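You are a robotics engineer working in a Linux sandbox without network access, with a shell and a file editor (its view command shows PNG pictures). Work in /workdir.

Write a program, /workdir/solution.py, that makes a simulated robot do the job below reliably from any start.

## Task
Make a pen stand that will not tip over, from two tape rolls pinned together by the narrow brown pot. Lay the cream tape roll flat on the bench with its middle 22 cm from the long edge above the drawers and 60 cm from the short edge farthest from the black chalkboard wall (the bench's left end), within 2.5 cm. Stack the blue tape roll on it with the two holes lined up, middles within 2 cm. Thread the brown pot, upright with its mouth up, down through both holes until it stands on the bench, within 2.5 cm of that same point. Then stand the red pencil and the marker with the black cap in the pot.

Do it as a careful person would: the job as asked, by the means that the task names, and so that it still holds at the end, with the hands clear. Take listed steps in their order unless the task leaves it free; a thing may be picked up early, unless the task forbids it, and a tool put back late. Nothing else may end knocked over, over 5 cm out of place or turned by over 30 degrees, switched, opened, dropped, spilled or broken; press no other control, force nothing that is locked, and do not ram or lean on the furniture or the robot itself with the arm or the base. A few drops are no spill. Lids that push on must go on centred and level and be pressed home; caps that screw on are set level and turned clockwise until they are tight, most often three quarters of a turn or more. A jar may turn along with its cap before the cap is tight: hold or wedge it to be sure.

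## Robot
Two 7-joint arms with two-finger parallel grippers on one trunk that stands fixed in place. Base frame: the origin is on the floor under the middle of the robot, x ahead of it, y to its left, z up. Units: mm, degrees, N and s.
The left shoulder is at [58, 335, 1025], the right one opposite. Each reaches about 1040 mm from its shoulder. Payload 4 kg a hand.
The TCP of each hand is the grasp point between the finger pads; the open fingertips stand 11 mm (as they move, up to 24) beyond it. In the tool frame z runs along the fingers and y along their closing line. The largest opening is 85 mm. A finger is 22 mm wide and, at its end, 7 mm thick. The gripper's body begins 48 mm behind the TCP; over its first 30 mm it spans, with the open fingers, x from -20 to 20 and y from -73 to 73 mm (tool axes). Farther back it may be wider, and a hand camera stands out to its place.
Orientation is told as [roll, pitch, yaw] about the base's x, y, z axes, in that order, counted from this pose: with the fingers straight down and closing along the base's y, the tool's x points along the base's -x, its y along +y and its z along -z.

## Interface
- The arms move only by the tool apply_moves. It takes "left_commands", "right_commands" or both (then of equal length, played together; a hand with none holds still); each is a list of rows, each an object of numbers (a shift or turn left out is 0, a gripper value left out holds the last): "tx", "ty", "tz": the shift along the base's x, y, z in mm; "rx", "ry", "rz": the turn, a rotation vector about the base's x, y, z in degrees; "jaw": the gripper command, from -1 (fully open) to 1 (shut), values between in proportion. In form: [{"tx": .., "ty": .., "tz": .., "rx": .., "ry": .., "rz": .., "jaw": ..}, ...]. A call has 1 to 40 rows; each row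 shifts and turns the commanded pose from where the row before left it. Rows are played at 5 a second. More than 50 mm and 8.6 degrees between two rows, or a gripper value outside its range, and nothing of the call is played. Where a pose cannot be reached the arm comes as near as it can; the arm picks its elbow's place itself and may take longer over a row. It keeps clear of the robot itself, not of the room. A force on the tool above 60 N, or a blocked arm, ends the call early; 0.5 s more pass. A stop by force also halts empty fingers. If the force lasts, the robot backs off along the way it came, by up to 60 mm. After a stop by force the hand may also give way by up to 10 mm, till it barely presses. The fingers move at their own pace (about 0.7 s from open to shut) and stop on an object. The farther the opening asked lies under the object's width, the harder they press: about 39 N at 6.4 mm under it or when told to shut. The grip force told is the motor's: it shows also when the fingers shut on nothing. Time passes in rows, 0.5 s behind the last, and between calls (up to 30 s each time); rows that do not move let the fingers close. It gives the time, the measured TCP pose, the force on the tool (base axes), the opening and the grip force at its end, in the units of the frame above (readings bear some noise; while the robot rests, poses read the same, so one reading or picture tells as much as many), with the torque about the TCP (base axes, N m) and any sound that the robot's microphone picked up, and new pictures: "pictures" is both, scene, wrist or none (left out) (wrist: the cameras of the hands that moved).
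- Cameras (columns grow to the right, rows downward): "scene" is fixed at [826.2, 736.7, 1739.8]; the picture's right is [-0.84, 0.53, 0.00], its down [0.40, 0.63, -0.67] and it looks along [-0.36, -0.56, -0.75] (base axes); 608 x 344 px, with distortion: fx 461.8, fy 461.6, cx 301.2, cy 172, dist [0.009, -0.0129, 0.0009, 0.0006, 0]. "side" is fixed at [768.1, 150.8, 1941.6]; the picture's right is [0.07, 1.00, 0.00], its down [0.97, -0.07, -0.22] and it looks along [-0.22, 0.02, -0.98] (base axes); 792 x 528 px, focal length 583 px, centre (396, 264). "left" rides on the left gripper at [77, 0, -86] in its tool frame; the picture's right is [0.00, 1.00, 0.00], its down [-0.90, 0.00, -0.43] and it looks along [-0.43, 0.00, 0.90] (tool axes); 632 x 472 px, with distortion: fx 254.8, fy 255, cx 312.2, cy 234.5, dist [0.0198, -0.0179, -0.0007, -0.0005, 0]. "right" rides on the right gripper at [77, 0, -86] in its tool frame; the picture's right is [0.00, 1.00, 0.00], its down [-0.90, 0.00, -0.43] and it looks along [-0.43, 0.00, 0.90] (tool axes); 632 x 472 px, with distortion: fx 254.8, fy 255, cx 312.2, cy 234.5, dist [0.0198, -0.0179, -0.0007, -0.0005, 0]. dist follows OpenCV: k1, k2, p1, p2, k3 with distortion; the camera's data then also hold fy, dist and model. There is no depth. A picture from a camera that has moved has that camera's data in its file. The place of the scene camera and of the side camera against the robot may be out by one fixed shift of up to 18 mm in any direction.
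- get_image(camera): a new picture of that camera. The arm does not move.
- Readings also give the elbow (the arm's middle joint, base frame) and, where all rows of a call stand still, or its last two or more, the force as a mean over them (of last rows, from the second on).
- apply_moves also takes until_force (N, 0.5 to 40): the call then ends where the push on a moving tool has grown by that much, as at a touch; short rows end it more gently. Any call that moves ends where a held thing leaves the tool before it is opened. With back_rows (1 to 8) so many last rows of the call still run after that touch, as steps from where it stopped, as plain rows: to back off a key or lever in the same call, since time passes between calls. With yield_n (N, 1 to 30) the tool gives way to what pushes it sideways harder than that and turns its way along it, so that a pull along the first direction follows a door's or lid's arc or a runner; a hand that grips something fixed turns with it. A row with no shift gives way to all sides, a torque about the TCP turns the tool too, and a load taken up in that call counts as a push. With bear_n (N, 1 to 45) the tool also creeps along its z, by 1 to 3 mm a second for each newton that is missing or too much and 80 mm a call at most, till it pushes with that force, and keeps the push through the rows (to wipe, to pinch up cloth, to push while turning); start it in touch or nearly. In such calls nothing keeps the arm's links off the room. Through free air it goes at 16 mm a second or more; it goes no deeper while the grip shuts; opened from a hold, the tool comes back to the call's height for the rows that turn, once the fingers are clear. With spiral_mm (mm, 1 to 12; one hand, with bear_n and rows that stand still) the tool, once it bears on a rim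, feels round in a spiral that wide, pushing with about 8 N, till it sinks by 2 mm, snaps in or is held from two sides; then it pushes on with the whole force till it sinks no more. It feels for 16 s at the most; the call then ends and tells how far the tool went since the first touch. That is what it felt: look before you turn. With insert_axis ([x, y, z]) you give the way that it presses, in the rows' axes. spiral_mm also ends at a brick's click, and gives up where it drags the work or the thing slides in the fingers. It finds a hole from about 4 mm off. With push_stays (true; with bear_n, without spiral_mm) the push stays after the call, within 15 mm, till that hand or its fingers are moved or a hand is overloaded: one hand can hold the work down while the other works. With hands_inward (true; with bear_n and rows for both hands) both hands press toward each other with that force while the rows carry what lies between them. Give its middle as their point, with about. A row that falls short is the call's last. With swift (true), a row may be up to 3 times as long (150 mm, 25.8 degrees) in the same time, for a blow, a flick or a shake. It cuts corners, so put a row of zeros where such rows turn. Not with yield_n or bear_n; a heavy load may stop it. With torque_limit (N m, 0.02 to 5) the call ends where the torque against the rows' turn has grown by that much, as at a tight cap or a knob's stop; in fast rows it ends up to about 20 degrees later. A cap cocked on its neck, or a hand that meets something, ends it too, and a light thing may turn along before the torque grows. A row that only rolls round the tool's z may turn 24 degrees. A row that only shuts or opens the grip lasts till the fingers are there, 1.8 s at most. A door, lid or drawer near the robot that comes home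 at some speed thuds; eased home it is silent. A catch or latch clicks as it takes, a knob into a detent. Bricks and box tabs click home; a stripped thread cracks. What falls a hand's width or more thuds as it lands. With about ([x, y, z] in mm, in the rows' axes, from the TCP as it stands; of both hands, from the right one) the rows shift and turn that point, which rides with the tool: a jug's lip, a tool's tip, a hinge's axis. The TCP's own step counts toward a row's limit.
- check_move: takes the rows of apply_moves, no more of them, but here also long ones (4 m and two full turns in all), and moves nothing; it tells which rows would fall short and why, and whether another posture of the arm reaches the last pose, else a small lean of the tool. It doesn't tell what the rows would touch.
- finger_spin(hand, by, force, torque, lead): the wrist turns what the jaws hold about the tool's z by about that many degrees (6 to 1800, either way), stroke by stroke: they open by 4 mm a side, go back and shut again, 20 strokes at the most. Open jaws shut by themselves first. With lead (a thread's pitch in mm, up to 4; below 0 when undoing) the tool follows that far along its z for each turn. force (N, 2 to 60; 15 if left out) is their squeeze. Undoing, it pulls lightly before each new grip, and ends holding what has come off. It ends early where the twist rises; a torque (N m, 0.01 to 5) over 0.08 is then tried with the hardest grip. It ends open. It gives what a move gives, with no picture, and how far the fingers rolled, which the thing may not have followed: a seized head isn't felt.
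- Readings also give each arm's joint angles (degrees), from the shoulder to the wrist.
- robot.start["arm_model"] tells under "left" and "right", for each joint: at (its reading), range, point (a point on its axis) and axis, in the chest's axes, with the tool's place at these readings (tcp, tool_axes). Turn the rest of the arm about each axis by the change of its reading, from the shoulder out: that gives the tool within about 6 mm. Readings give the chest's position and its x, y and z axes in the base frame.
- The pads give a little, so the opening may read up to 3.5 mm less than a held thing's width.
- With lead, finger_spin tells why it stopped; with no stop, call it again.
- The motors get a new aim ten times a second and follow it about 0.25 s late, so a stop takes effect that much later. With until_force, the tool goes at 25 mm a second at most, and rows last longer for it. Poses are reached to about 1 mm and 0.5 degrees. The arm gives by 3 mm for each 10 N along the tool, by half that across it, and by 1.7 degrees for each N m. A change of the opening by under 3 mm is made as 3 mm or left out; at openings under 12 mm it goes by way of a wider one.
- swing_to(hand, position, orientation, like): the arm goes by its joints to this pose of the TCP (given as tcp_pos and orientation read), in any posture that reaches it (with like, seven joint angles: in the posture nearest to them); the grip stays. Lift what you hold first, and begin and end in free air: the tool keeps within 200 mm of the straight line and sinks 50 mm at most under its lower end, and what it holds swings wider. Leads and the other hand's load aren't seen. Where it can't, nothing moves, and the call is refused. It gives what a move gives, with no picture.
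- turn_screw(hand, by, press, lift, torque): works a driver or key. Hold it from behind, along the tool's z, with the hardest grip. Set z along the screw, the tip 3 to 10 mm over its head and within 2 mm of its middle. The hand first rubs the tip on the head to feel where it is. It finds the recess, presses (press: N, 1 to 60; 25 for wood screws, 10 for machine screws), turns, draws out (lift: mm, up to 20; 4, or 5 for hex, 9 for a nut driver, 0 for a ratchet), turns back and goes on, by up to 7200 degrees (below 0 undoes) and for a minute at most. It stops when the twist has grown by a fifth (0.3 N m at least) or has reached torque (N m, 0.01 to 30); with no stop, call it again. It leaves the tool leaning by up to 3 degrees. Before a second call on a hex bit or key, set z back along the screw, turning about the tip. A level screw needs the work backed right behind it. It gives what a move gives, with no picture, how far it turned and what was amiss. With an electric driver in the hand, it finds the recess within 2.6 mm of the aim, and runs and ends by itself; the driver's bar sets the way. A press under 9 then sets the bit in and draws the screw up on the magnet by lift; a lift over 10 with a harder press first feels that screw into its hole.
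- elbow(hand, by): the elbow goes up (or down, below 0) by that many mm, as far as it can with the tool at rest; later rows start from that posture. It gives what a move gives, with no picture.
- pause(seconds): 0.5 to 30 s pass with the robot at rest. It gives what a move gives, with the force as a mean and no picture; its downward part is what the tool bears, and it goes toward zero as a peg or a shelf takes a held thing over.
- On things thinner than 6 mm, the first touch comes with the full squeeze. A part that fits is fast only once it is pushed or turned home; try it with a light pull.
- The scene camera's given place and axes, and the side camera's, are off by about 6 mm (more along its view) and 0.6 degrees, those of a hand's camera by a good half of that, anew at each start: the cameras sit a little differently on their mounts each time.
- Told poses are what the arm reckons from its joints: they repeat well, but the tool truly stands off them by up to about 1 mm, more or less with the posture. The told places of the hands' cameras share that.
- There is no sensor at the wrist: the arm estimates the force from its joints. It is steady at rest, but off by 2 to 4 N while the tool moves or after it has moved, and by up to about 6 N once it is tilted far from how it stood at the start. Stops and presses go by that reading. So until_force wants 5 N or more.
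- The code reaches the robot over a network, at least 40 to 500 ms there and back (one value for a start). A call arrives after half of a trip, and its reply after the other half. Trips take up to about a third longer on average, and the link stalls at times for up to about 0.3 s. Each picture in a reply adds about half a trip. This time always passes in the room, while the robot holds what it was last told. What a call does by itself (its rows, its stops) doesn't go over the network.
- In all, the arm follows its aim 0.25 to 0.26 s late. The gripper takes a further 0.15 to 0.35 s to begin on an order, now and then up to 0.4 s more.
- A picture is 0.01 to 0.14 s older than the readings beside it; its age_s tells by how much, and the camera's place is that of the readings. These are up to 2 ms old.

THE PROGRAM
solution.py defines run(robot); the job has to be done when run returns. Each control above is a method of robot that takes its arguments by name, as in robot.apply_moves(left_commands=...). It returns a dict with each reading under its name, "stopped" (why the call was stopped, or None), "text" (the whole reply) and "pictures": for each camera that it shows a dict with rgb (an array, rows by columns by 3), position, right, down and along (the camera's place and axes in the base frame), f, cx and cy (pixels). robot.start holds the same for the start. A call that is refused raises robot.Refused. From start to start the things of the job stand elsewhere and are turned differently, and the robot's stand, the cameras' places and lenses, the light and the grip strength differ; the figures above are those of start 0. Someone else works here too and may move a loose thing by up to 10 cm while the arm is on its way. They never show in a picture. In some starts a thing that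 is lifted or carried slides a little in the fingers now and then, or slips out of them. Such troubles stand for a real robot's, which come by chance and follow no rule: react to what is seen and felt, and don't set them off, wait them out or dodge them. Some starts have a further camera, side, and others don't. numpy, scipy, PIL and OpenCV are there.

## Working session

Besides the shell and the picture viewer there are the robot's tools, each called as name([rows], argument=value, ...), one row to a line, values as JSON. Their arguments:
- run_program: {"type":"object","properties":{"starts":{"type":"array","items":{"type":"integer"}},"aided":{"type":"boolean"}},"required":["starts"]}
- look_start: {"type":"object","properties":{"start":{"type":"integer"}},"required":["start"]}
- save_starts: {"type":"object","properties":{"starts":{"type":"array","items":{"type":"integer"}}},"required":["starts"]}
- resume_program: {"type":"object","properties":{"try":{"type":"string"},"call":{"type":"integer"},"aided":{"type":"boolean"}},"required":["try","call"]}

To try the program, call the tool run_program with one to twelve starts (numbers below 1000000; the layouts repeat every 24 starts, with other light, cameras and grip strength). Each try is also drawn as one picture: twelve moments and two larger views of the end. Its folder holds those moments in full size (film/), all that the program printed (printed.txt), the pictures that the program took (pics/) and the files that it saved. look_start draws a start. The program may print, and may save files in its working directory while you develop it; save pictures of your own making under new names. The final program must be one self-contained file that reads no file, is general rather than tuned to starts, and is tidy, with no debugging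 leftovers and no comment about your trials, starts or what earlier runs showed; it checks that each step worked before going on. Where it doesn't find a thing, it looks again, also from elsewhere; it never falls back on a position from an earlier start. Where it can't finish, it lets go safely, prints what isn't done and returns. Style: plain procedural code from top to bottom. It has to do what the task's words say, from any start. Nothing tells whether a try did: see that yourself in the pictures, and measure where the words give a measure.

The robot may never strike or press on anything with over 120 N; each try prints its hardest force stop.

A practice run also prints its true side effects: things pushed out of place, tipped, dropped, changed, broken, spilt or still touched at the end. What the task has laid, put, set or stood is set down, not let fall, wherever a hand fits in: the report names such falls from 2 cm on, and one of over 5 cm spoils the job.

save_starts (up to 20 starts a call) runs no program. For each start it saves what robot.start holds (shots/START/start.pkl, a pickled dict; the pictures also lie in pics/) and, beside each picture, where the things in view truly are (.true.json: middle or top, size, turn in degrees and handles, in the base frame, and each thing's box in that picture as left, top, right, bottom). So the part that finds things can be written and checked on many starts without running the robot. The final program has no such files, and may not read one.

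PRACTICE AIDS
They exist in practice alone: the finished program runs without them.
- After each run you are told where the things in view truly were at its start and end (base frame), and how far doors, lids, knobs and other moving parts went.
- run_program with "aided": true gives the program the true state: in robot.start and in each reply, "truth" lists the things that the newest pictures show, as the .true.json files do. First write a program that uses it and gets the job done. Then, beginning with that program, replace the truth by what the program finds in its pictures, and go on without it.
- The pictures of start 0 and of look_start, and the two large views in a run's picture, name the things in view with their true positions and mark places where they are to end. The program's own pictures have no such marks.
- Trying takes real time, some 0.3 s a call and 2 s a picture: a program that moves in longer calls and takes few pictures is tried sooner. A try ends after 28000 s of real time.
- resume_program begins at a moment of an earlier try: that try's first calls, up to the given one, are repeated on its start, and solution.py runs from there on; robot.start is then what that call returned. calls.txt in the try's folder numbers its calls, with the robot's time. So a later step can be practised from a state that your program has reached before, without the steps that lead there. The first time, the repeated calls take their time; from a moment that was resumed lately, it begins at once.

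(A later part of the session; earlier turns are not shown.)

View /workdir/runs/025_start2420/film.png

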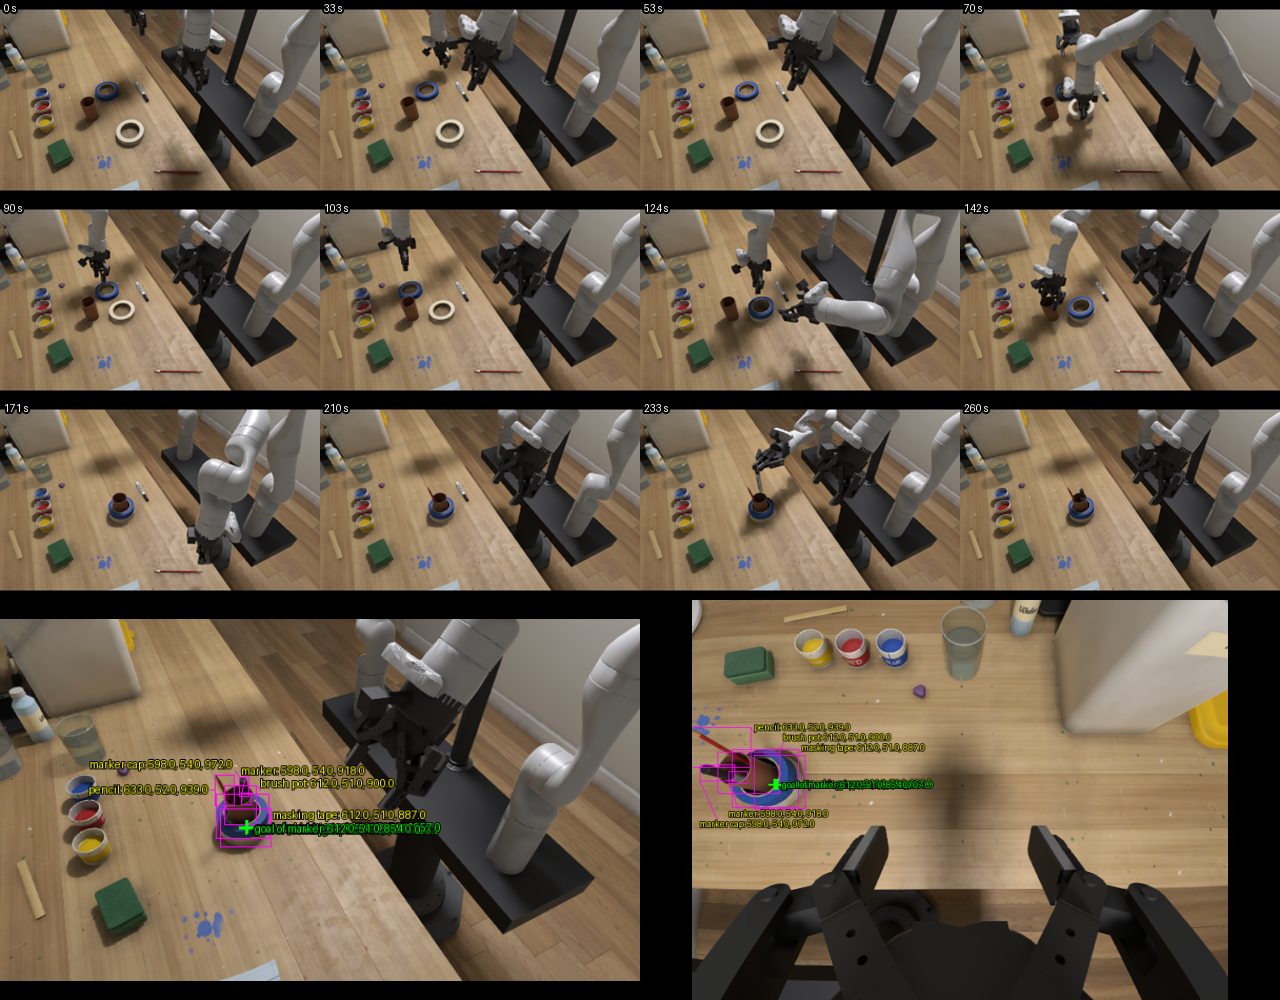

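View /workdir/runs/025_start2423/film.png

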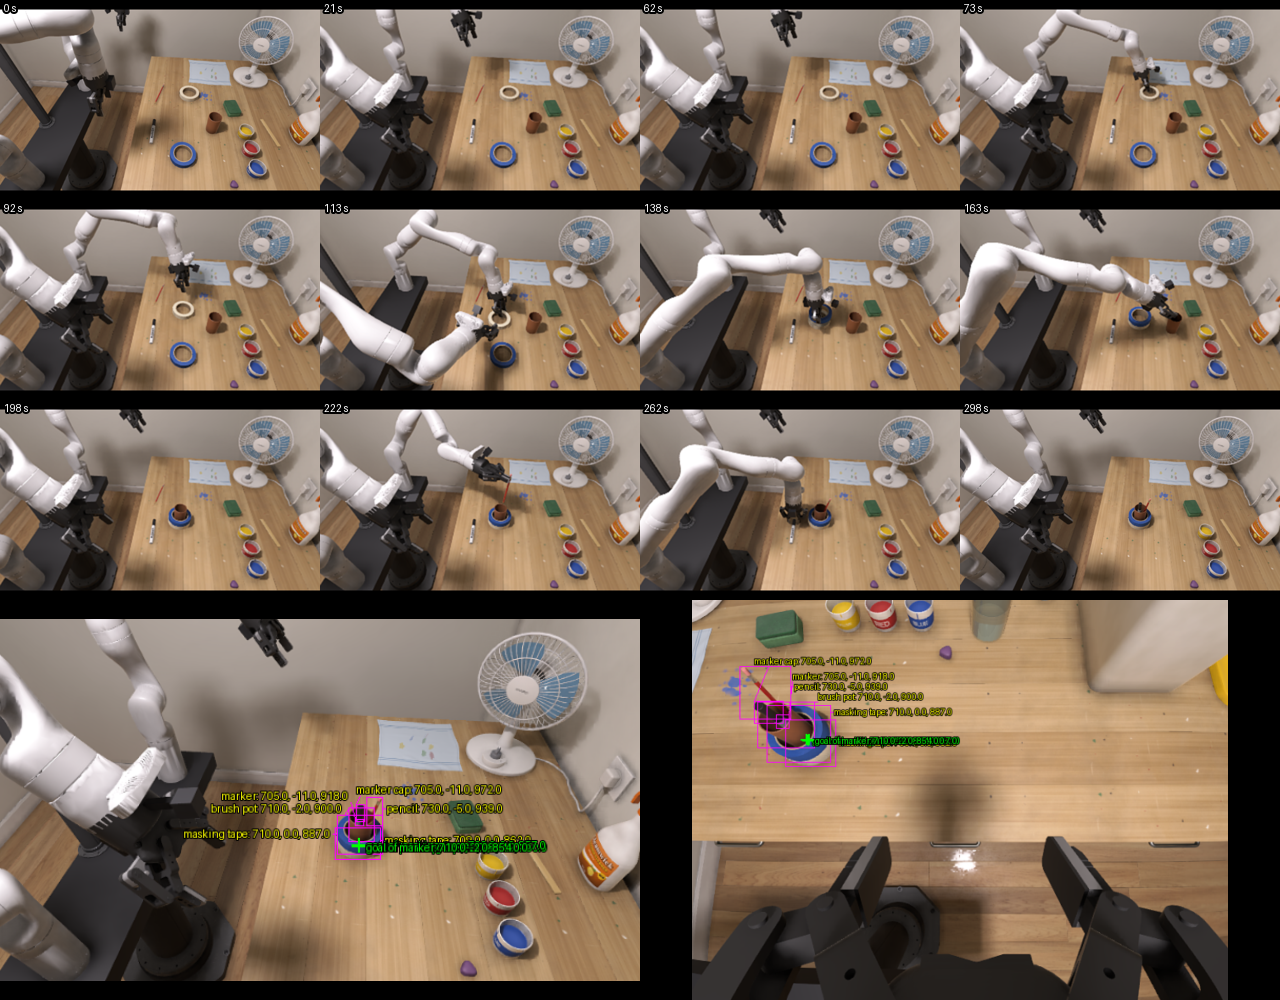

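run_program(starts=[2400,2401,2402,2403,2404,2405,2406,2407,2408,2409,2410,2411])

```text
start 2400: the program ran to its end; ended at 308 s after 136 calls; force stops 0; side effects: none; picture: runs/026_start2400/film.png
truly, at the start (base frame, mm): masking tape middle [779.0, 252.0, 862.0], turned 103.0 degrees; packing bench top [912.0, -270.0, 850.0], turned -90.0 degrees; masking tape middle [689.0, -145.0, 862.0], turned 129.0 degrees; brush pot middle [841.0, -72.0, 900.0], turned -45.0 degrees; pencil middle [548.0, 283.0, 854.0], turned -93.0 degrees; brush pot top [841.0, -72.0, 854.0], turned -45.0 degrees; marker middle [582.0, -36.0, 858.0], turned -90.0 degrees; marker cap middle [583.0, 18.0, 858.0], turned -90.0 degrees
truly, at the end (base frame, mm): masking tape middle [713.0, 56.0, 862.0], turned 104.0 degrees; packing bench top [912.0, -270.0, 850.0], turned -90.0 degrees; masking tape middle [717.0, 54.0, 887.0], turned 126.0 degrees; brush pot middle [717.0, 54.0, 900.0], turned -45.0 degrees; pencil middle [737.0, 53.0, 939.0], turned -178.0 degrees; brush pot top [717.0, 54.0, 854.0], turned -45.0 degrees; marker middle [709.0, 56.0, 918.0], turned -30.0 degrees; marker cap middle [709.0, 56.0, 972.0], turned -30.0 degrees
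truly, parts that move: left bench drawer slides from 0 (shut) to 360 (open) mm: 0 at the start, 0 to 0 on the way, 0 at the end; desk fan speed dial turns from 0 (shut) to 120 (open) degrees: 0 at the start, 0 to 0 on the way, 0 at the end; desk fan vanes turns from 0 (shut) to 180 (open) degrees: 0 at the start, 0 to 0 on the way, 0 at the end; middle bench drawer slides from 0 (shut) to 360 (open) mm: 0 at the start, 0 to 0 on the way, 0 at the end
Setback: the blue roll has moved
The pen stand is built and both pens stand in it.

start 2401: the program ran to its end; ended at 236 s after 125 calls; force stops 0; side effects: none; picture: runs/026_start2401/film.png
truly, at the start (base frame, mm): masking tape middle [540.0, 76.0, 862.0], turned -87.0 degrees; packing bench top [812.0, -320.0, 850.0], turned -90.0 degrees; masking tape middle [676.0, -197.0, 862.0], turned -74.0 degrees; brush pot middle [727.0, -3.0, 900.0], turned -54.0 degrees; pencil middle [427.0, 190.0, 854.0], turned 63.0 degrees; brush pot top [727.0, -3.0, 854.0], turned -54.0 degrees; marker middle [482.0, -86.0, 858.0], turned -90.0 degrees; marker cap middle [482.0, -32.0, 858.0], turned -90.0 degrees; left bench drawer middle [599.0, 227.0, 730.0], slid to 0.0 (shut 0.0, open 360.0)
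truly, at the end (base frame, mm): masking tape middle [613.0, -1.0, 862.0], turned -87.0 degrees; packing bench top [812.0, -320.0, 850.0], turned -90.0 degrees; masking tape middle [614.0, -1.0, 887.0], turned -74.0 degrees; brush pot middle [614.0, 0.0, 900.0], turned -53.0 degrees; pencil middle [634.0, -2.0, 939.0], turned -6.0 degrees; brush pot top [614.0, 0.0, 854.0], turned -53.0 degrees; marker middle [606.0, -6.0, 918.0], turned 30.0 degrees; marker cap middle [606.0, -6.0, 972.0], turned 30.0 degrees
truly, parts that move: left bench drawer slides from 0 (shut) to 360 (open) mm: 0 at the start, 0 to 0 on the way, 0 at the end
The pen stand is built and both pens stand in it.

start 2402: the program ran to its end; ended at 251 s after 126 calls; force stops 0; side effects: none; picture: runs/026_start2402/film.png
truly, at the start (base frame, mm): masking tape middle [679.0, 165.0, 862.0], turned 87.0 degrees; packing bench top [862.0, -270.0, 850.0], turned -90.0 degrees; masking tape middle [630.0, -133.0, 862.0], turned -173.0 degrees; brush pot middle [797.0, 67.0, 900.0], turned 6.0 degrees; pencil middle [577.0, 326.0, 854.0], turned 7.0 degrees; brush pot top [797.0, 67.0, 854.0], turned 6.0 degrees; marker middle [532.0, -36.0, 858.0], turned -90.0 degrees; marker cap middle [533.0, 18.0, 858.0], turned -90.0 degrees
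truly, at the end (base frame, mm): masking tape middle [663.0, 51.0, 862.0], turned 88.0 degrees; packing bench top [862.0, -270.0, 850.0], turned -90.0 degrees; masking tape middle [665.0, 51.0, 887.0], turned -174.0 degrees; brush pot middle [667.0, 51.0, 900.0], turned 6.0 degrees; pencil middle [687.0, 55.0, 939.0], turned 30.0 degrees; brush pot top [667.0, 51.0, 854.0], turned 6.0 degrees; marker middle [658.0, 57.0, 918.0], turned 15.0 degrees; marker cap middle [658.0, 57.0, 972.0], turned 15.0 degrees
truly, parts that move: left bench drawer slides from 0 (shut) to 360 (open) mm: 0 at the start, 0 to 0 on the way, 0 at the end; desk fan speed dial turns from 0 (shut) to 120 (open) degrees: 0 at the start, 0 to 0 on the way, 0 at the end; middle bench drawer slides from 0 (shut) to 360 (open) mm: 0 at the start, 0 to 0 on the way, 0 at the end
The pen stand is built and both pens stand in it.

start 2403: the program ran to its end; ended at 276 s after 126 calls; force stops 0; side effects: none; picture: runs/026_start2403/film.png
truly, at the start (base frame, mm): masking tape middle [692.0, 186.0, 862.0], turned -91.0 degrees; packing bench top [812.0, -320.0, 850.0], turned -90.0 degrees; masking tape middle [571.0, -136.0, 862.0], turned -174.0 degrees; brush pot middle [753.0, 13.0, 900.0], turned -165.0 degrees; pencil middle [409.0, 32.0, 854.0], turned -98.0 degrees; brush pot top [753.0, 13.0, 854.0], turned -165.0 degrees; marker middle [482.0, -86.0, 858.0], turned -90.0 degrees; marker cap middle [482.0, -32.0, 858.0], turned -90.0 degrees
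truly, at the end (base frame, mm): masking tape middle [615.0, 1.0, 862.0], turned -90.0 degrees; packing bench top [812.0, -320.0, 850.0], turned -90.0 degrees; masking tape middle [618.0, -1.0, 887.0], turned -174.0 degrees; brush pot middle [619.0, 0.0, 900.0], turned -165.0 degrees; pencil middle [639.0, -1.0, 939.0], turned 175.0 degrees; brush pot top [619.0, 0.0, 854.0], turned -165.0 degrees; marker middle [612.0, -8.0, 918.0], turned 30.0 degrees; marker cap middle [613.0, -8.0, 972.0], turned 30.0 degrees
truly, parts that move: left bench drawer slides from 0 (shut) to 360 (open) mm: 0 at the start, 0 to 0 on the way, 0 at the end; middle bench drawer slides from 0 (shut) to 360 (open) mm: 0 at the start, 0 to 0 on the way, 0 at the end; desk fan speed dial turns from 0 (shut) to 120 (open) degrees: 0 at the start, 0 to 0 on the way, 0 at the end; desk fan vanes turns from 0 (shut) to 180 (open) degrees: 0 at the start, 0 to 0 on the way, 0 at the end
The pen stand is built and both pens stand in it.

start 2404: the program ran to its end; ended at 298 s after 127 calls; force stops 0; side effects: none; picture: runs/026_start2404/film.png
truly, at the start (base frame, mm): masking tape middle [779.0, 207.0, 862.0], turned 53.0 degrees; packing bench top [862.0, -270.0, 850.0], turned -90.0 degrees; masking tape middle [647.0, -127.0, 862.0], turned 18.0 degrees; brush pot middle [858.0, -48.0, 900.0], turned -38.0 degrees; pencil middle [496.0, 239.0, 854.0], turned 68.0 degrees; brush pot top [858.0, -48.0, 854.0], turned -38.0 degrees; marker middle [532.0, -36.0, 858.0], turned -90.0 degrees; marker cap middle [533.0, 18.0, 858.0], turned -90.0 degrees; middle bench drawer middle [649.0, -270.0, 730.0], slid to 0.0 (shut 0.0, open 360.0)
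truly, at the end (base frame, mm): masking tape middle [665.0, 55.0, 862.0], turned 52.0 degrees; packing bench top [862.0, -270.0, 850.0], turned -90.0 degrees; masking tape middle [669.0, 56.0, 887.0], turned 17.0 degrees; brush pot middle [669.0, 55.0, 900.0], turned -38.0 degrees; pencil middle [690.0, 53.0, 939.0], turned 9.0 degrees; brush pot top [669.0, 55.0, 854.0], turned -38.0 degrees; marker middle [661.0, 60.0, 918.0], turned 15.0 degrees; marker cap middle [661.0, 60.0, 972.0], turned 15.0 degrees
truly, parts that move: middle bench drawer slides from 0 (shut) to 360 (open) mm: 0 at the start, 0 to 0 on the way, 0 at the end; left bench drawer slides from 0 (shut) to 360 (open) mm: 0 at the start, 0 to 0 on the way, 0 at the end; desk fan speed dial turns from 0 (shut) to 120 (open) degrees: 0 at the start, 0 to 0 on the way, 0 at the end; desk fan vanes turns from 0 (shut) to 180 (open) degrees: 0 at the start, 0 to 0 on the way, 0 at the end
The pen stand is built and both pens stand in it.

start 2405: the program ran to its end; ended at 269 s after 147 calls; force stops 0; side effects: none; picture: runs/026_start2405/film.png
truly, at the start (base frame, mm): masking tape middle [689.0, 71.0, 862.0], turned -150.0 degrees; packing bench top [912.0, -320.0, 850.0], turned -90.0 degrees; masking tape middle [790.0, -225.0, 862.0], turned -21.0 degrees; brush pot middle [924.0, -79.0, 900.0], turned 172.0 degrees; pencil middle [597.0, 368.0, 854.0], turned 37.0 degrees; brush pot top [924.0, -79.0, 854.0], turned 172.0 degrees; marker middle [582.0, -86.0, 858.0], turned -90.0 degrees; marker cap middle [582.0, -32.0, 858.0], turned -90.0 degrees
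truly, at the end (base frame, mm): masking tape middle [713.0, 3.0, 862.0], turned -149.0 degrees; packing bench top [912.0, -320.0, 850.0], turned -90.0 degrees; masking tape middle [716.0, 2.0, 887.0], turned -21.0 degrees; brush pot middle [715.0, 3.0, 900.0], turned 173.0 degrees; pencil middle [735.0, 0.0, 939.0], turned -7.0 degrees; brush pot top [715.0, 3.0, 854.0], turned 173.0 degrees; marker middle [704.0, 9.0, 918.0], turned 30.0 degrees; marker cap middle [704.0, 9.0, 972.0], turned 30.0 degrees
truly, parts that move: left bench drawer slides from 0 (shut) to 360 (open) mm: 0 at the start, 0 to 0 on the way, 0 at the end; middle bench drawer slides from 0 (shut) to 360 (open) mm: 0 at the start, 0 to 0 on the way, 0 at the end; spray bottle trigger turns from 0 (shut) to 20 (open) degrees: -0 at the start, -0 to -0 on the way, -0 at the end
Setback: the red pencil has moved
Setback: the red pencil has moved
The pen stand is built and both pens stand in it.

start 2406: the program ran to its end; ended at 246 s after 128 calls; force stops 0; side effects: none; picture: runs/026_start2406/film.png
truly, at the start (base frame, mm): masking tape middle [794.0, 40.0, 862.0], turned -70.0 degrees; packing bench top [912.0, -370.0, 850.0], turned -90.0 degrees; masking tape middle [705.0, -246.0, 862.0], turned -124.0 degrees; brush pot middle [869.0, -173.0, 900.0], turned 162.0 degrees; pencil middle [582.0, 98.0, 854.0], turned 106.0 degrees; brush pot top [869.0, -173.0, 854.0], turned 162.0 degrees; marker middle [582.0, -136.0, 858.0], turned -90.0 degrees; marker cap middle [582.0, -82.0, 858.0], turned -90.0 degrees; middle bench drawer middle [699.0, -370.0, 730.0], slid to 0.0 (shut 0.0, open 360.0); left bench drawer middle [699.0, 177.0, 730.0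], slid to 0.0 (shut 0.0, open 360.0)
truly, at the end (base frame, mm): masking tape middle [711.0, -50.0, 862.0], turned -74.0 degrees; packing bench top [912.0, -370.0, 850.0], turned -90.0 degrees; masking tape middle [711.0, -52.0, 887.0], turned -124.0 degrees; brush pot middle [710.0, -51.0, 900.0], turned 162.0 degrees; pencil middle [731.0, -48.0, 939.0], turned 9.0 degrees; brush pot top [710.0, -51.0, 854.0], turned 162.0 degrees; marker middle [699.0, -42.0, 918.0], turned 31.0 degrees; marker cap middle [699.0, -42.0, 972.0], turned 31.0 degrees
truly, parts that move: middle bench drawer slides from 0 (shut) to 360 (open) mm: 0 at the start, 0 to 0 on the way, 0 at the end; left bench drawer slides from 0 (shut) to 360 (open) mm: 0 at the start, 0 to 0 on the way, 0 at the end; desk fan speed dial turns from 0 (shut) to 120 (open) degrees: 0 at the start, 0 to 0 on the way, 0 at the end
The pen stand is built and both pens stand in it.

start 2407: the program ran to its end; ended at 234 s after 125 calls; force stops 0; side effects: none; picture: runs/026_start2407/film.png
truly, at the start (base frame, mm): masking tape middle [627.0, 212.0, 862.0], turned 79.0 degrees; packing bench top [862.0, -320.0, 850.0], turned -90.0 degrees; masking tape middle [747.0, -166.0, 862.0], turned 153.0 degrees; brush pot middle [779.0, 47.0, 900.0], turned -10.0 degrees; pencil middle [477.0, 66.0, 854.0], turned 108.0 degrees; brush pot top [779.0, 47.0, 854.0], turned -10.0 degrees; marker middle [532.0, -86.0, 858.0], turned -90.0 degrees; marker cap middle [532.0, -32.0, 858.0], turned -90.0 degrees
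truly, at the end (base frame, mm): masking tape middle [662.0, 3.0, 862.0], turned 80.0 degrees; packing bench top [862.0, -320.0, 850.0], turned -90.0 degrees; masking tape middle [665.0, 3.0, 887.0], turned 152.0 degrees; brush pot middle [665.0, 3.0, 900.0], turned -10.0 degrees; pencil middle [686.0, 2.0, 939.0], turned 177.0 degrees; brush pot top [665.0, 3.0, 854.0], turned -10.0 degrees; marker middle [656.0, 6.0, 918.0], turned 30.0 degrees; marker cap middle [656.0, 6.0, 972.0], turned 30.0 degrees
truly, parts that move: left bench drawer slides from 0 (shut) to 360 (open) mm: 0 at the start, 0 to 0 on the way, 0 at the end; desk fan speed dial turns from 0 (shut) to 120 (open) degrees: 0 at the start, 0 to 0 on the way, 0 at the end; middle bench drawer slides from 0 (shut) to 360 (open) mm: 0 at the start, 0 to 0 on the way, 0 at the end
The pen stand is built and both pens stand in it.

start 2408: the program ran to its end; ended at 250 s after 136 calls; force stops 0; side effects: none; picture: runs/026_start2408/film.png
truly, at the start (base frame, mm): masking tape middle [633.0, 41.0, 862.0], turned -115.0 degrees; packing bench top [862.0, -320.0, 850.0], turned -90.0 degrees; masking tape middle [669.0, -222.0, 862.0], turned 150.0 degrees; brush pot middle [830.0, -8.0, 900.0], turned -36.0 degrees; pencil middle [633.0, 262.0, 854.0], turned -123.0 degrees; brush pot top [830.0, -8.0, 854.0], turned -36.0 degrees; marker middle [532.0, -86.0, 858.0], turned -90.0 degrees; marker cap middle [532.0, -32.0, 858.0], turned -90.0 degrees; left bench drawer middle [649.0, 227.0, 730.0], slid to 0.0 (shut 0.0, open 360.0)
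truly, at the end (base frame, mm): masking tape middle [662.0, 3.0, 862.0], turned -115.0 degrees; packing bench top [862.0, -320.0, 850.0], turned -90.0 degrees; masking tape middle [663.0, 3.0, 887.0], turned 150.0 degrees; brush pot middle [663.0, 3.0, 900.0], turned -36.0 degrees; pencil middle [685.0, 0.0, 939.0], turned -16.0 degrees; brush pot top [663.0, 3.0, 854.0], turned -36.0 degrees; marker middle [652.0, 8.0, 918.0], turned 16.0 degrees; marker cap middle [652.0, 8.0, 972.0], turned 16.0 degrees
truly, parts that move: left bench drawer slides from 0 (shut) to 360 (open) mm: 0 at the start, 0 to 0 on the way, 0 at the end; middle bench drawer slides from 0 (shut) to 360 (open) mm: 0 at the start, 0 to 0 on the way, 0 at the end; spray bottle trigger turns from 0 (shut) to 20 (open) degrees: -0 at the start, -0 to -0 on the way, -0 at the end
Setback: the cream roll has moved
The pen stand is built and both pens stand in it.

start 2409: the program ran to its end; ended at 1177 s after 421 calls; force stops 0; side effects: pencil on the floor; pencil was dropped, not set down; picture: runs/026_start2409/film.png
truly, at the start (base frame, mm): masking tape middle [587.0, 195.0, 862.0], turned -105.0 degrees; packing bench top [812.0, -320.0, 850.0], turned -90.0 degrees; masking tape middle [615.0, -185.0, 862.0], turned -45.0 degrees; brush pot middle [753.0, 28.0, 900.0], turned 120.0 degrees; pencil middle [402.0, 206.0, 854.0], turned -93.0 degrees; brush pot top [753.0, 28.0, 854.0], turned 120.0 degrees; marker middle [482.0, -86.0, 858.0], turned -90.0 degrees; marker cap middle [482.0, -32.0, 858.0], turned -90.0 degrees; middle bench drawer middle [599.0, -320.0, 730.0], slid to 0.0 (shut 0.0, open 360.0)
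truly, at the end (base frame, mm): masking tape middle [614.0, 1.0, 862.0], turned -105.0 degrees; packing bench top [812.0, -320.0, 850.0], turned -90.0 degrees; masking tape middle [617.0, 0.0, 887.0], turned -45.0 degrees; brush pot middle [617.0, -1.0, 900.0], turned 116.0 degrees; pencil middle [169.0, 232.0, 4.0], turned -7.0 degrees; brush pot top [617.0, -1.0, 854.0], turned 116.0 degrees; marker middle [622.0, 1.0, 918.0], turned 30.0 degrees; marker cap middle [622.0, 1.0, 972.0], turned 30.0 degrees
truly, parts that move: middle bench drawer slides from 0 (shut) to 360 (open) mm: 0 at the start, 0 to 0 on the way, 0 at the end; desk fan speed dial turns from 0 (shut) to 120 (open) degrees: 0 at the start, 0 to 0 on the way, 0 at the end; left bench drawer slides from 0 (shut) to 360 (open) mm: 0 at the start, 0 to 0 on the way, 0 at the end; desk fan vanes turns from 0 (shut) to 180 (open) degrees: 0 at the start, 0 to 0 on the way, 0 at the end
Setback: the red pencil is not between the fingers
Setback: the red pencil is not to be seen
Setback: the red pencil is not to be seen
Setback: the red pencil is not to be seen
Setback: the red pencil is not to be seen
Setback: the red pencil is not to be seen
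Setback: the red pencil is not to be seen
Setback: the red pencil is not to be seen
Setback: the red pencil is not to be seen
Setback: the red pencil is not to be seen
Setback: the red pencil is not to be seen
Setback: the red pencil is not to be seen
Setback: the red pencil is not to be seen
Setback: the red pencil is not to be seen
Setback: the red pencil is not to be seen
Setback: the red pencil is not to be seen
Setback: the red pencil is not to be seen
Setback: the red pencil is not to be seen
Not in place: red pencil

start 2410: the program ran to its end; ended at 237 s after 128 calls; force stops 0; side effects: none; picture: runs/026_start2410/film.png
truly, at the start (base frame, mm): masking tape middle [667.0, 22.0, 862.0], turned 9.0 degrees; packing bench top [862.0, -370.0, 850.0], turned -90.0 degrees; masking tape middle [640.0, -212.0, 862.0], turned -147.0 degrees; brush pot middle [840.0, -175.0, 900.0], turned 59.0 degrees; pencil middle [573.0, 154.0, 854.0], turned 179.0 degrees; brush pot top [840.0, -175.0, 854.0], turned 59.0 degrees; marker middle [532.0, -136.0, 858.0], turned -90.0 degrees; marker cap middle [532.0, -82.0, 858.0], turned -90.0 degrees; middle bench drawer middle [649.0, -370.0, 730.0], slid to 0.0 (shut 0.0, open 360.0)
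truly, at the end (base frame, mm): masking tape middle [661.0, -50.0, 862.0], turned 9.0 degrees; packing bench top [862.0, -370.0, 850.0], turned -90.0 degrees; masking tape middle [665.0, -50.0, 887.0], turned -146.0 degrees; brush pot middle [666.0, -52.0, 900.0], turned 59.0 degrees; pencil middle [687.0, -51.0, 939.0], turned -168.0 degrees; brush pot top [666.0, -52.0, 854.0], turned 59.0 degrees; marker middle [661.0, -43.0, 918.0], turned 15.0 degrees; marker cap middle [661.0, -43.0, 972.0], turned 15.0 degrees
truly, parts that move: middle bench drawer slides from 0 (shut) to 360 (open) mm: 0 at the start, 0 to 0 on the way, 0 at the end; left bench drawer slides from 0 (shut) to 360 (open) mm: 0 at the start, 0 to 0 on the way, 0 at the end
The pen stand is built and both pens stand in it.

start 2411: the program ran to its end; ended at 287 s after 126 calls; force stops 0; side effects: none; picture: runs/026_start2411/film.png
truly, at the start (base frame, mm): masking tape middle [831.0, 238.0, 862.0], turned -49.0 degrees; packing bench top [912.0, -270.0, 850.0], turned -90.0 degrees; masking tape middle [839.0, -136.0, 862.0], turned -169.0 degrees; brush pot middle [897.0, 93.0, 900.0], turned 80.0 degrees; pencil middle [556.0, 254.0, 854.0], turned 33.0 degrees; brush pot top [897.0, 93.0, 854.0], turned 80.0 degrees; marker middle [582.0, -36.0, 858.0], turned -90.0 degrees; marker cap middle [583.0, 18.0, 858.0], turned -90.0 degrees
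truly, at the end (base frame, mm): masking tape middle [713.0, 53.0, 862.0], turned -50.0 degrees; packing bench top [912.0, -270.0, 850.0], turned -90.0 degrees; masking tape middle [715.0, 53.0, 887.0], turned -169.0 degrees; brush pot middle [715.0, 54.0, 900.0], turned 80.0 degrees; pencil middle [735.0, 50.0, 939.0], turned -18.0 degrees; brush pot top [715.0, 54.0, 854.0], turned 80.0 degrees; marker middle [705.0, 55.0, 918.0], turned -30.0 degrees; marker cap middle [705.0, 55.0, 972.0], turned -30.0 degrees
truly, parts that move: left bench drawer slides from 0 (shut) to 360 (open) mm: 0 at the start, 0 to 0 on the way, 0 at the end; desk fan speed dial turns from 0 (shut) to 120 (open) degrees: 0 at the start, 0 to 0 on the way, 0 at the end; desk fan vanes turns from 0 (shut) to 180 (open) degrees: 0 at the start, 0 to 0 on the way, 0 at the end; middle bench drawer slides from 0 (shut) to 360 (open) mm: 0 at the start, 0 to 0 on the way, 0 at the end
The pen stand is built and both pens stand in it.
```

```bash
cd /workdir && md5sum solution.py dev/main.py && ls runs/026_start2409 runs/026_start2409/film && cat runs/026_start2409/printed.txt && cat runs/026_start2409/calls.txt | head -150
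```

```text
545ae567559770fe0a9aeecaa54ba561  solution.py
545ae567559770fe0a9aeecaa54ba561  dev/main.py
runs/026_start2409:
calls.txt
film
film.png
pics
printed.txt
solution.py

runs/026_start2409/film:
00_0s.png
01_56s.png
02_91s.png
03_130s.png
04_187s.png
05_264s.png
06_335s.png
07_480s.png
08_687s.png
09_864s.png
10_1016s.png
11_1177s.png
Setback: the red pencil is not between the fingers
Setback: the red pencil is not to be seen
Setback: the red pencil is not to be seen
Setback: the red pencil is not to be seen
Setback: the red pencil is not to be seen
Setback: the red pencil is not to be seen
Setback: the red pencil is not to be seen
Setback: the red pencil is not to be seen
Setback: the red pencil is not to be seen
Setback: the red pencil is not to be seen
Setback: the red pencil is not to be seen
Setback: the red pencil is not to be seen
Setback: the red pencil is not to be seen
Setback: the red pencil is not to be seen
Setback: the red pencil is not to be seen
Setback: the red pencil is not to be seen
Setback: the red pencil is not to be seen
Setback: the red pencil is not to be seen
Not in place: red pencil
1 7.1 s apply_moves
2 14.9 s apply_moves
3 15.3 s get_image
4 16.1 s get_image
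5 18.9 s apply_moves
6 21.3 s apply_moves
7 23.2 s apply_moves
8 23.6 s get_image
9 24.2 s get_image
10 37.9 s apply_moves
11 40.0 s apply_moves
12 42.5 s apply_moves
13 44.4 s apply_moves
14 55.8 s apply_moves
15 57.6 s apply_moves
16 58.1 s get_image
17 58.6 s get_image
18 62.1 s apply_moves
19 62.5 s get_image
20 64.3 s apply_moves
21 64.7 s get_image
22 66.3 s apply_moves
23 68.6 s apply_moves
24 69.0 s get_image
25 71.1 s apply_moves
26 73.9 s apply_moves
27 77.7 s apply_moves
28 78.0 s get_image
29 78.6 s get_image
30 80.1 s apply_moves
31 81.7 s apply_moves
32 83.8 s apply_moves
33 85.3 s apply_moves
34 87.2 s apply_moves
35 90.6 s apply_moves
36 95.1 s apply_moves
37 95.5 s get_image
38 96.1 s get_image
39 100.4 s apply_moves
40 100.7 s get_image
41 102.6 s apply_moves
42 103.1 s get_image
43 104.4 s apply_moves
44 106.7 s apply_moves
45 107.1 s get_image
46 109.0 s apply_moves
47 112.1 s apply_moves
48 115.9 s apply_moves
49 116.3 s get_image
50 117.0 s get_image
51 118.7 s apply_moves
52 120.3 s apply_moves
53 122.5 s apply_moves
54 124.2 s apply_moves
55 126.8 s apply_moves
56 129.7 s apply_moves
57 134.2 s apply_moves
58 134.6 s get_image
59 135.2 s get_image
60 140.1 s apply_moves
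61 140.5 s get_image
62 143.2 s apply_moves
63 143.7 s get_image
64 145.0 s apply_moves
65 147.5 s apply_moves
66 147.9 s get_image
67 150.3 s apply_moves
68 153.2 s apply_moves
69 157.1 s apply_moves
70 157.4 s get_image
71 158.0 s get_image
72 159.6 s apply_moves
73 163.4 s apply_moves
74 165.9 s apply_moves
75 167.6 s apply_moves
76 169.5 s apply_moves
77 172.7 s apply_moves
78 176.6 s apply_moves
79 177.0 s get_image
80 177.6 s get_image
81 183.1 s apply_moves
82 183.4 s get_image
83 185.1 s apply_moves
84 185.6 s get_image
85 186.8 s apply_moves
86 188.8 s apply_moves
87 191.0 s apply_moves
88 192.1 s apply_moves
89 192.5 s get_image
90 194.5 s apply_moves
91 197.8 s apply_moves
92 199.3 s apply_moves
93 201.2 s apply_moves
94 204.4 s apply_moves
95 204.9 s get_image
96 205.5 s get_image
97 210.4 s apply_moves
98 212.9 s apply_moves
99 213.3 s get_image
100 213.9 s get_image
101 220.4 s apply_moves
102 223.4 s apply_moves
103 223.8 s get_image
104 224.4 s get_image
105 233.2 s apply_moves
106 235.8 s apply_moves
107 236.1 s get_image
108 236.8 s get_image
109 247.2 s apply_moves
110 249.7 s apply_moves
111 254.1 s apply_moves
112 254.4 s get_image
113 256.6 s apply_moves
114 257.0 s get_image
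115 258.3 s apply_moves
116 260.3 s apply_moves
117 262.6 s apply_moves
118 264.4 s apply_moves
119 264.8 s get_image
120 266.8 s apply_moves
121 272.2 s apply_moves
122 276.1 s apply_moves
123 276.5 s get_image
124 277.1 s get_image
125 278.6 s apply_moves
126 285.0 s apply_moves
127 287.1 s apply_moves
128 288.6 s apply_moves
129 290.5 s apply_moves
130 295.0 s apply_moves
131 299.5 s apply_moves
132 300.0 s get_image
133 300.5 s get_image
134 308.5 s apply_moves
135 311.0 s apply_moves
136 315.4 s swing_to
137 315.8 s get_image
138 316.4 s get_image
139 322.8 s apply_moves
140 324.9 s apply_moves
141 325.3 s get_image
142 325.9 s get_image
143 335.3 s apply_moves
144 337.9 s apply_moves
145 338.2 s get_image
146 338.9 s get_image
147 349.2 s apply_moves
148 351.8 s apply_moves
149 352.1 s get_image
150 352.7 s get_image
```

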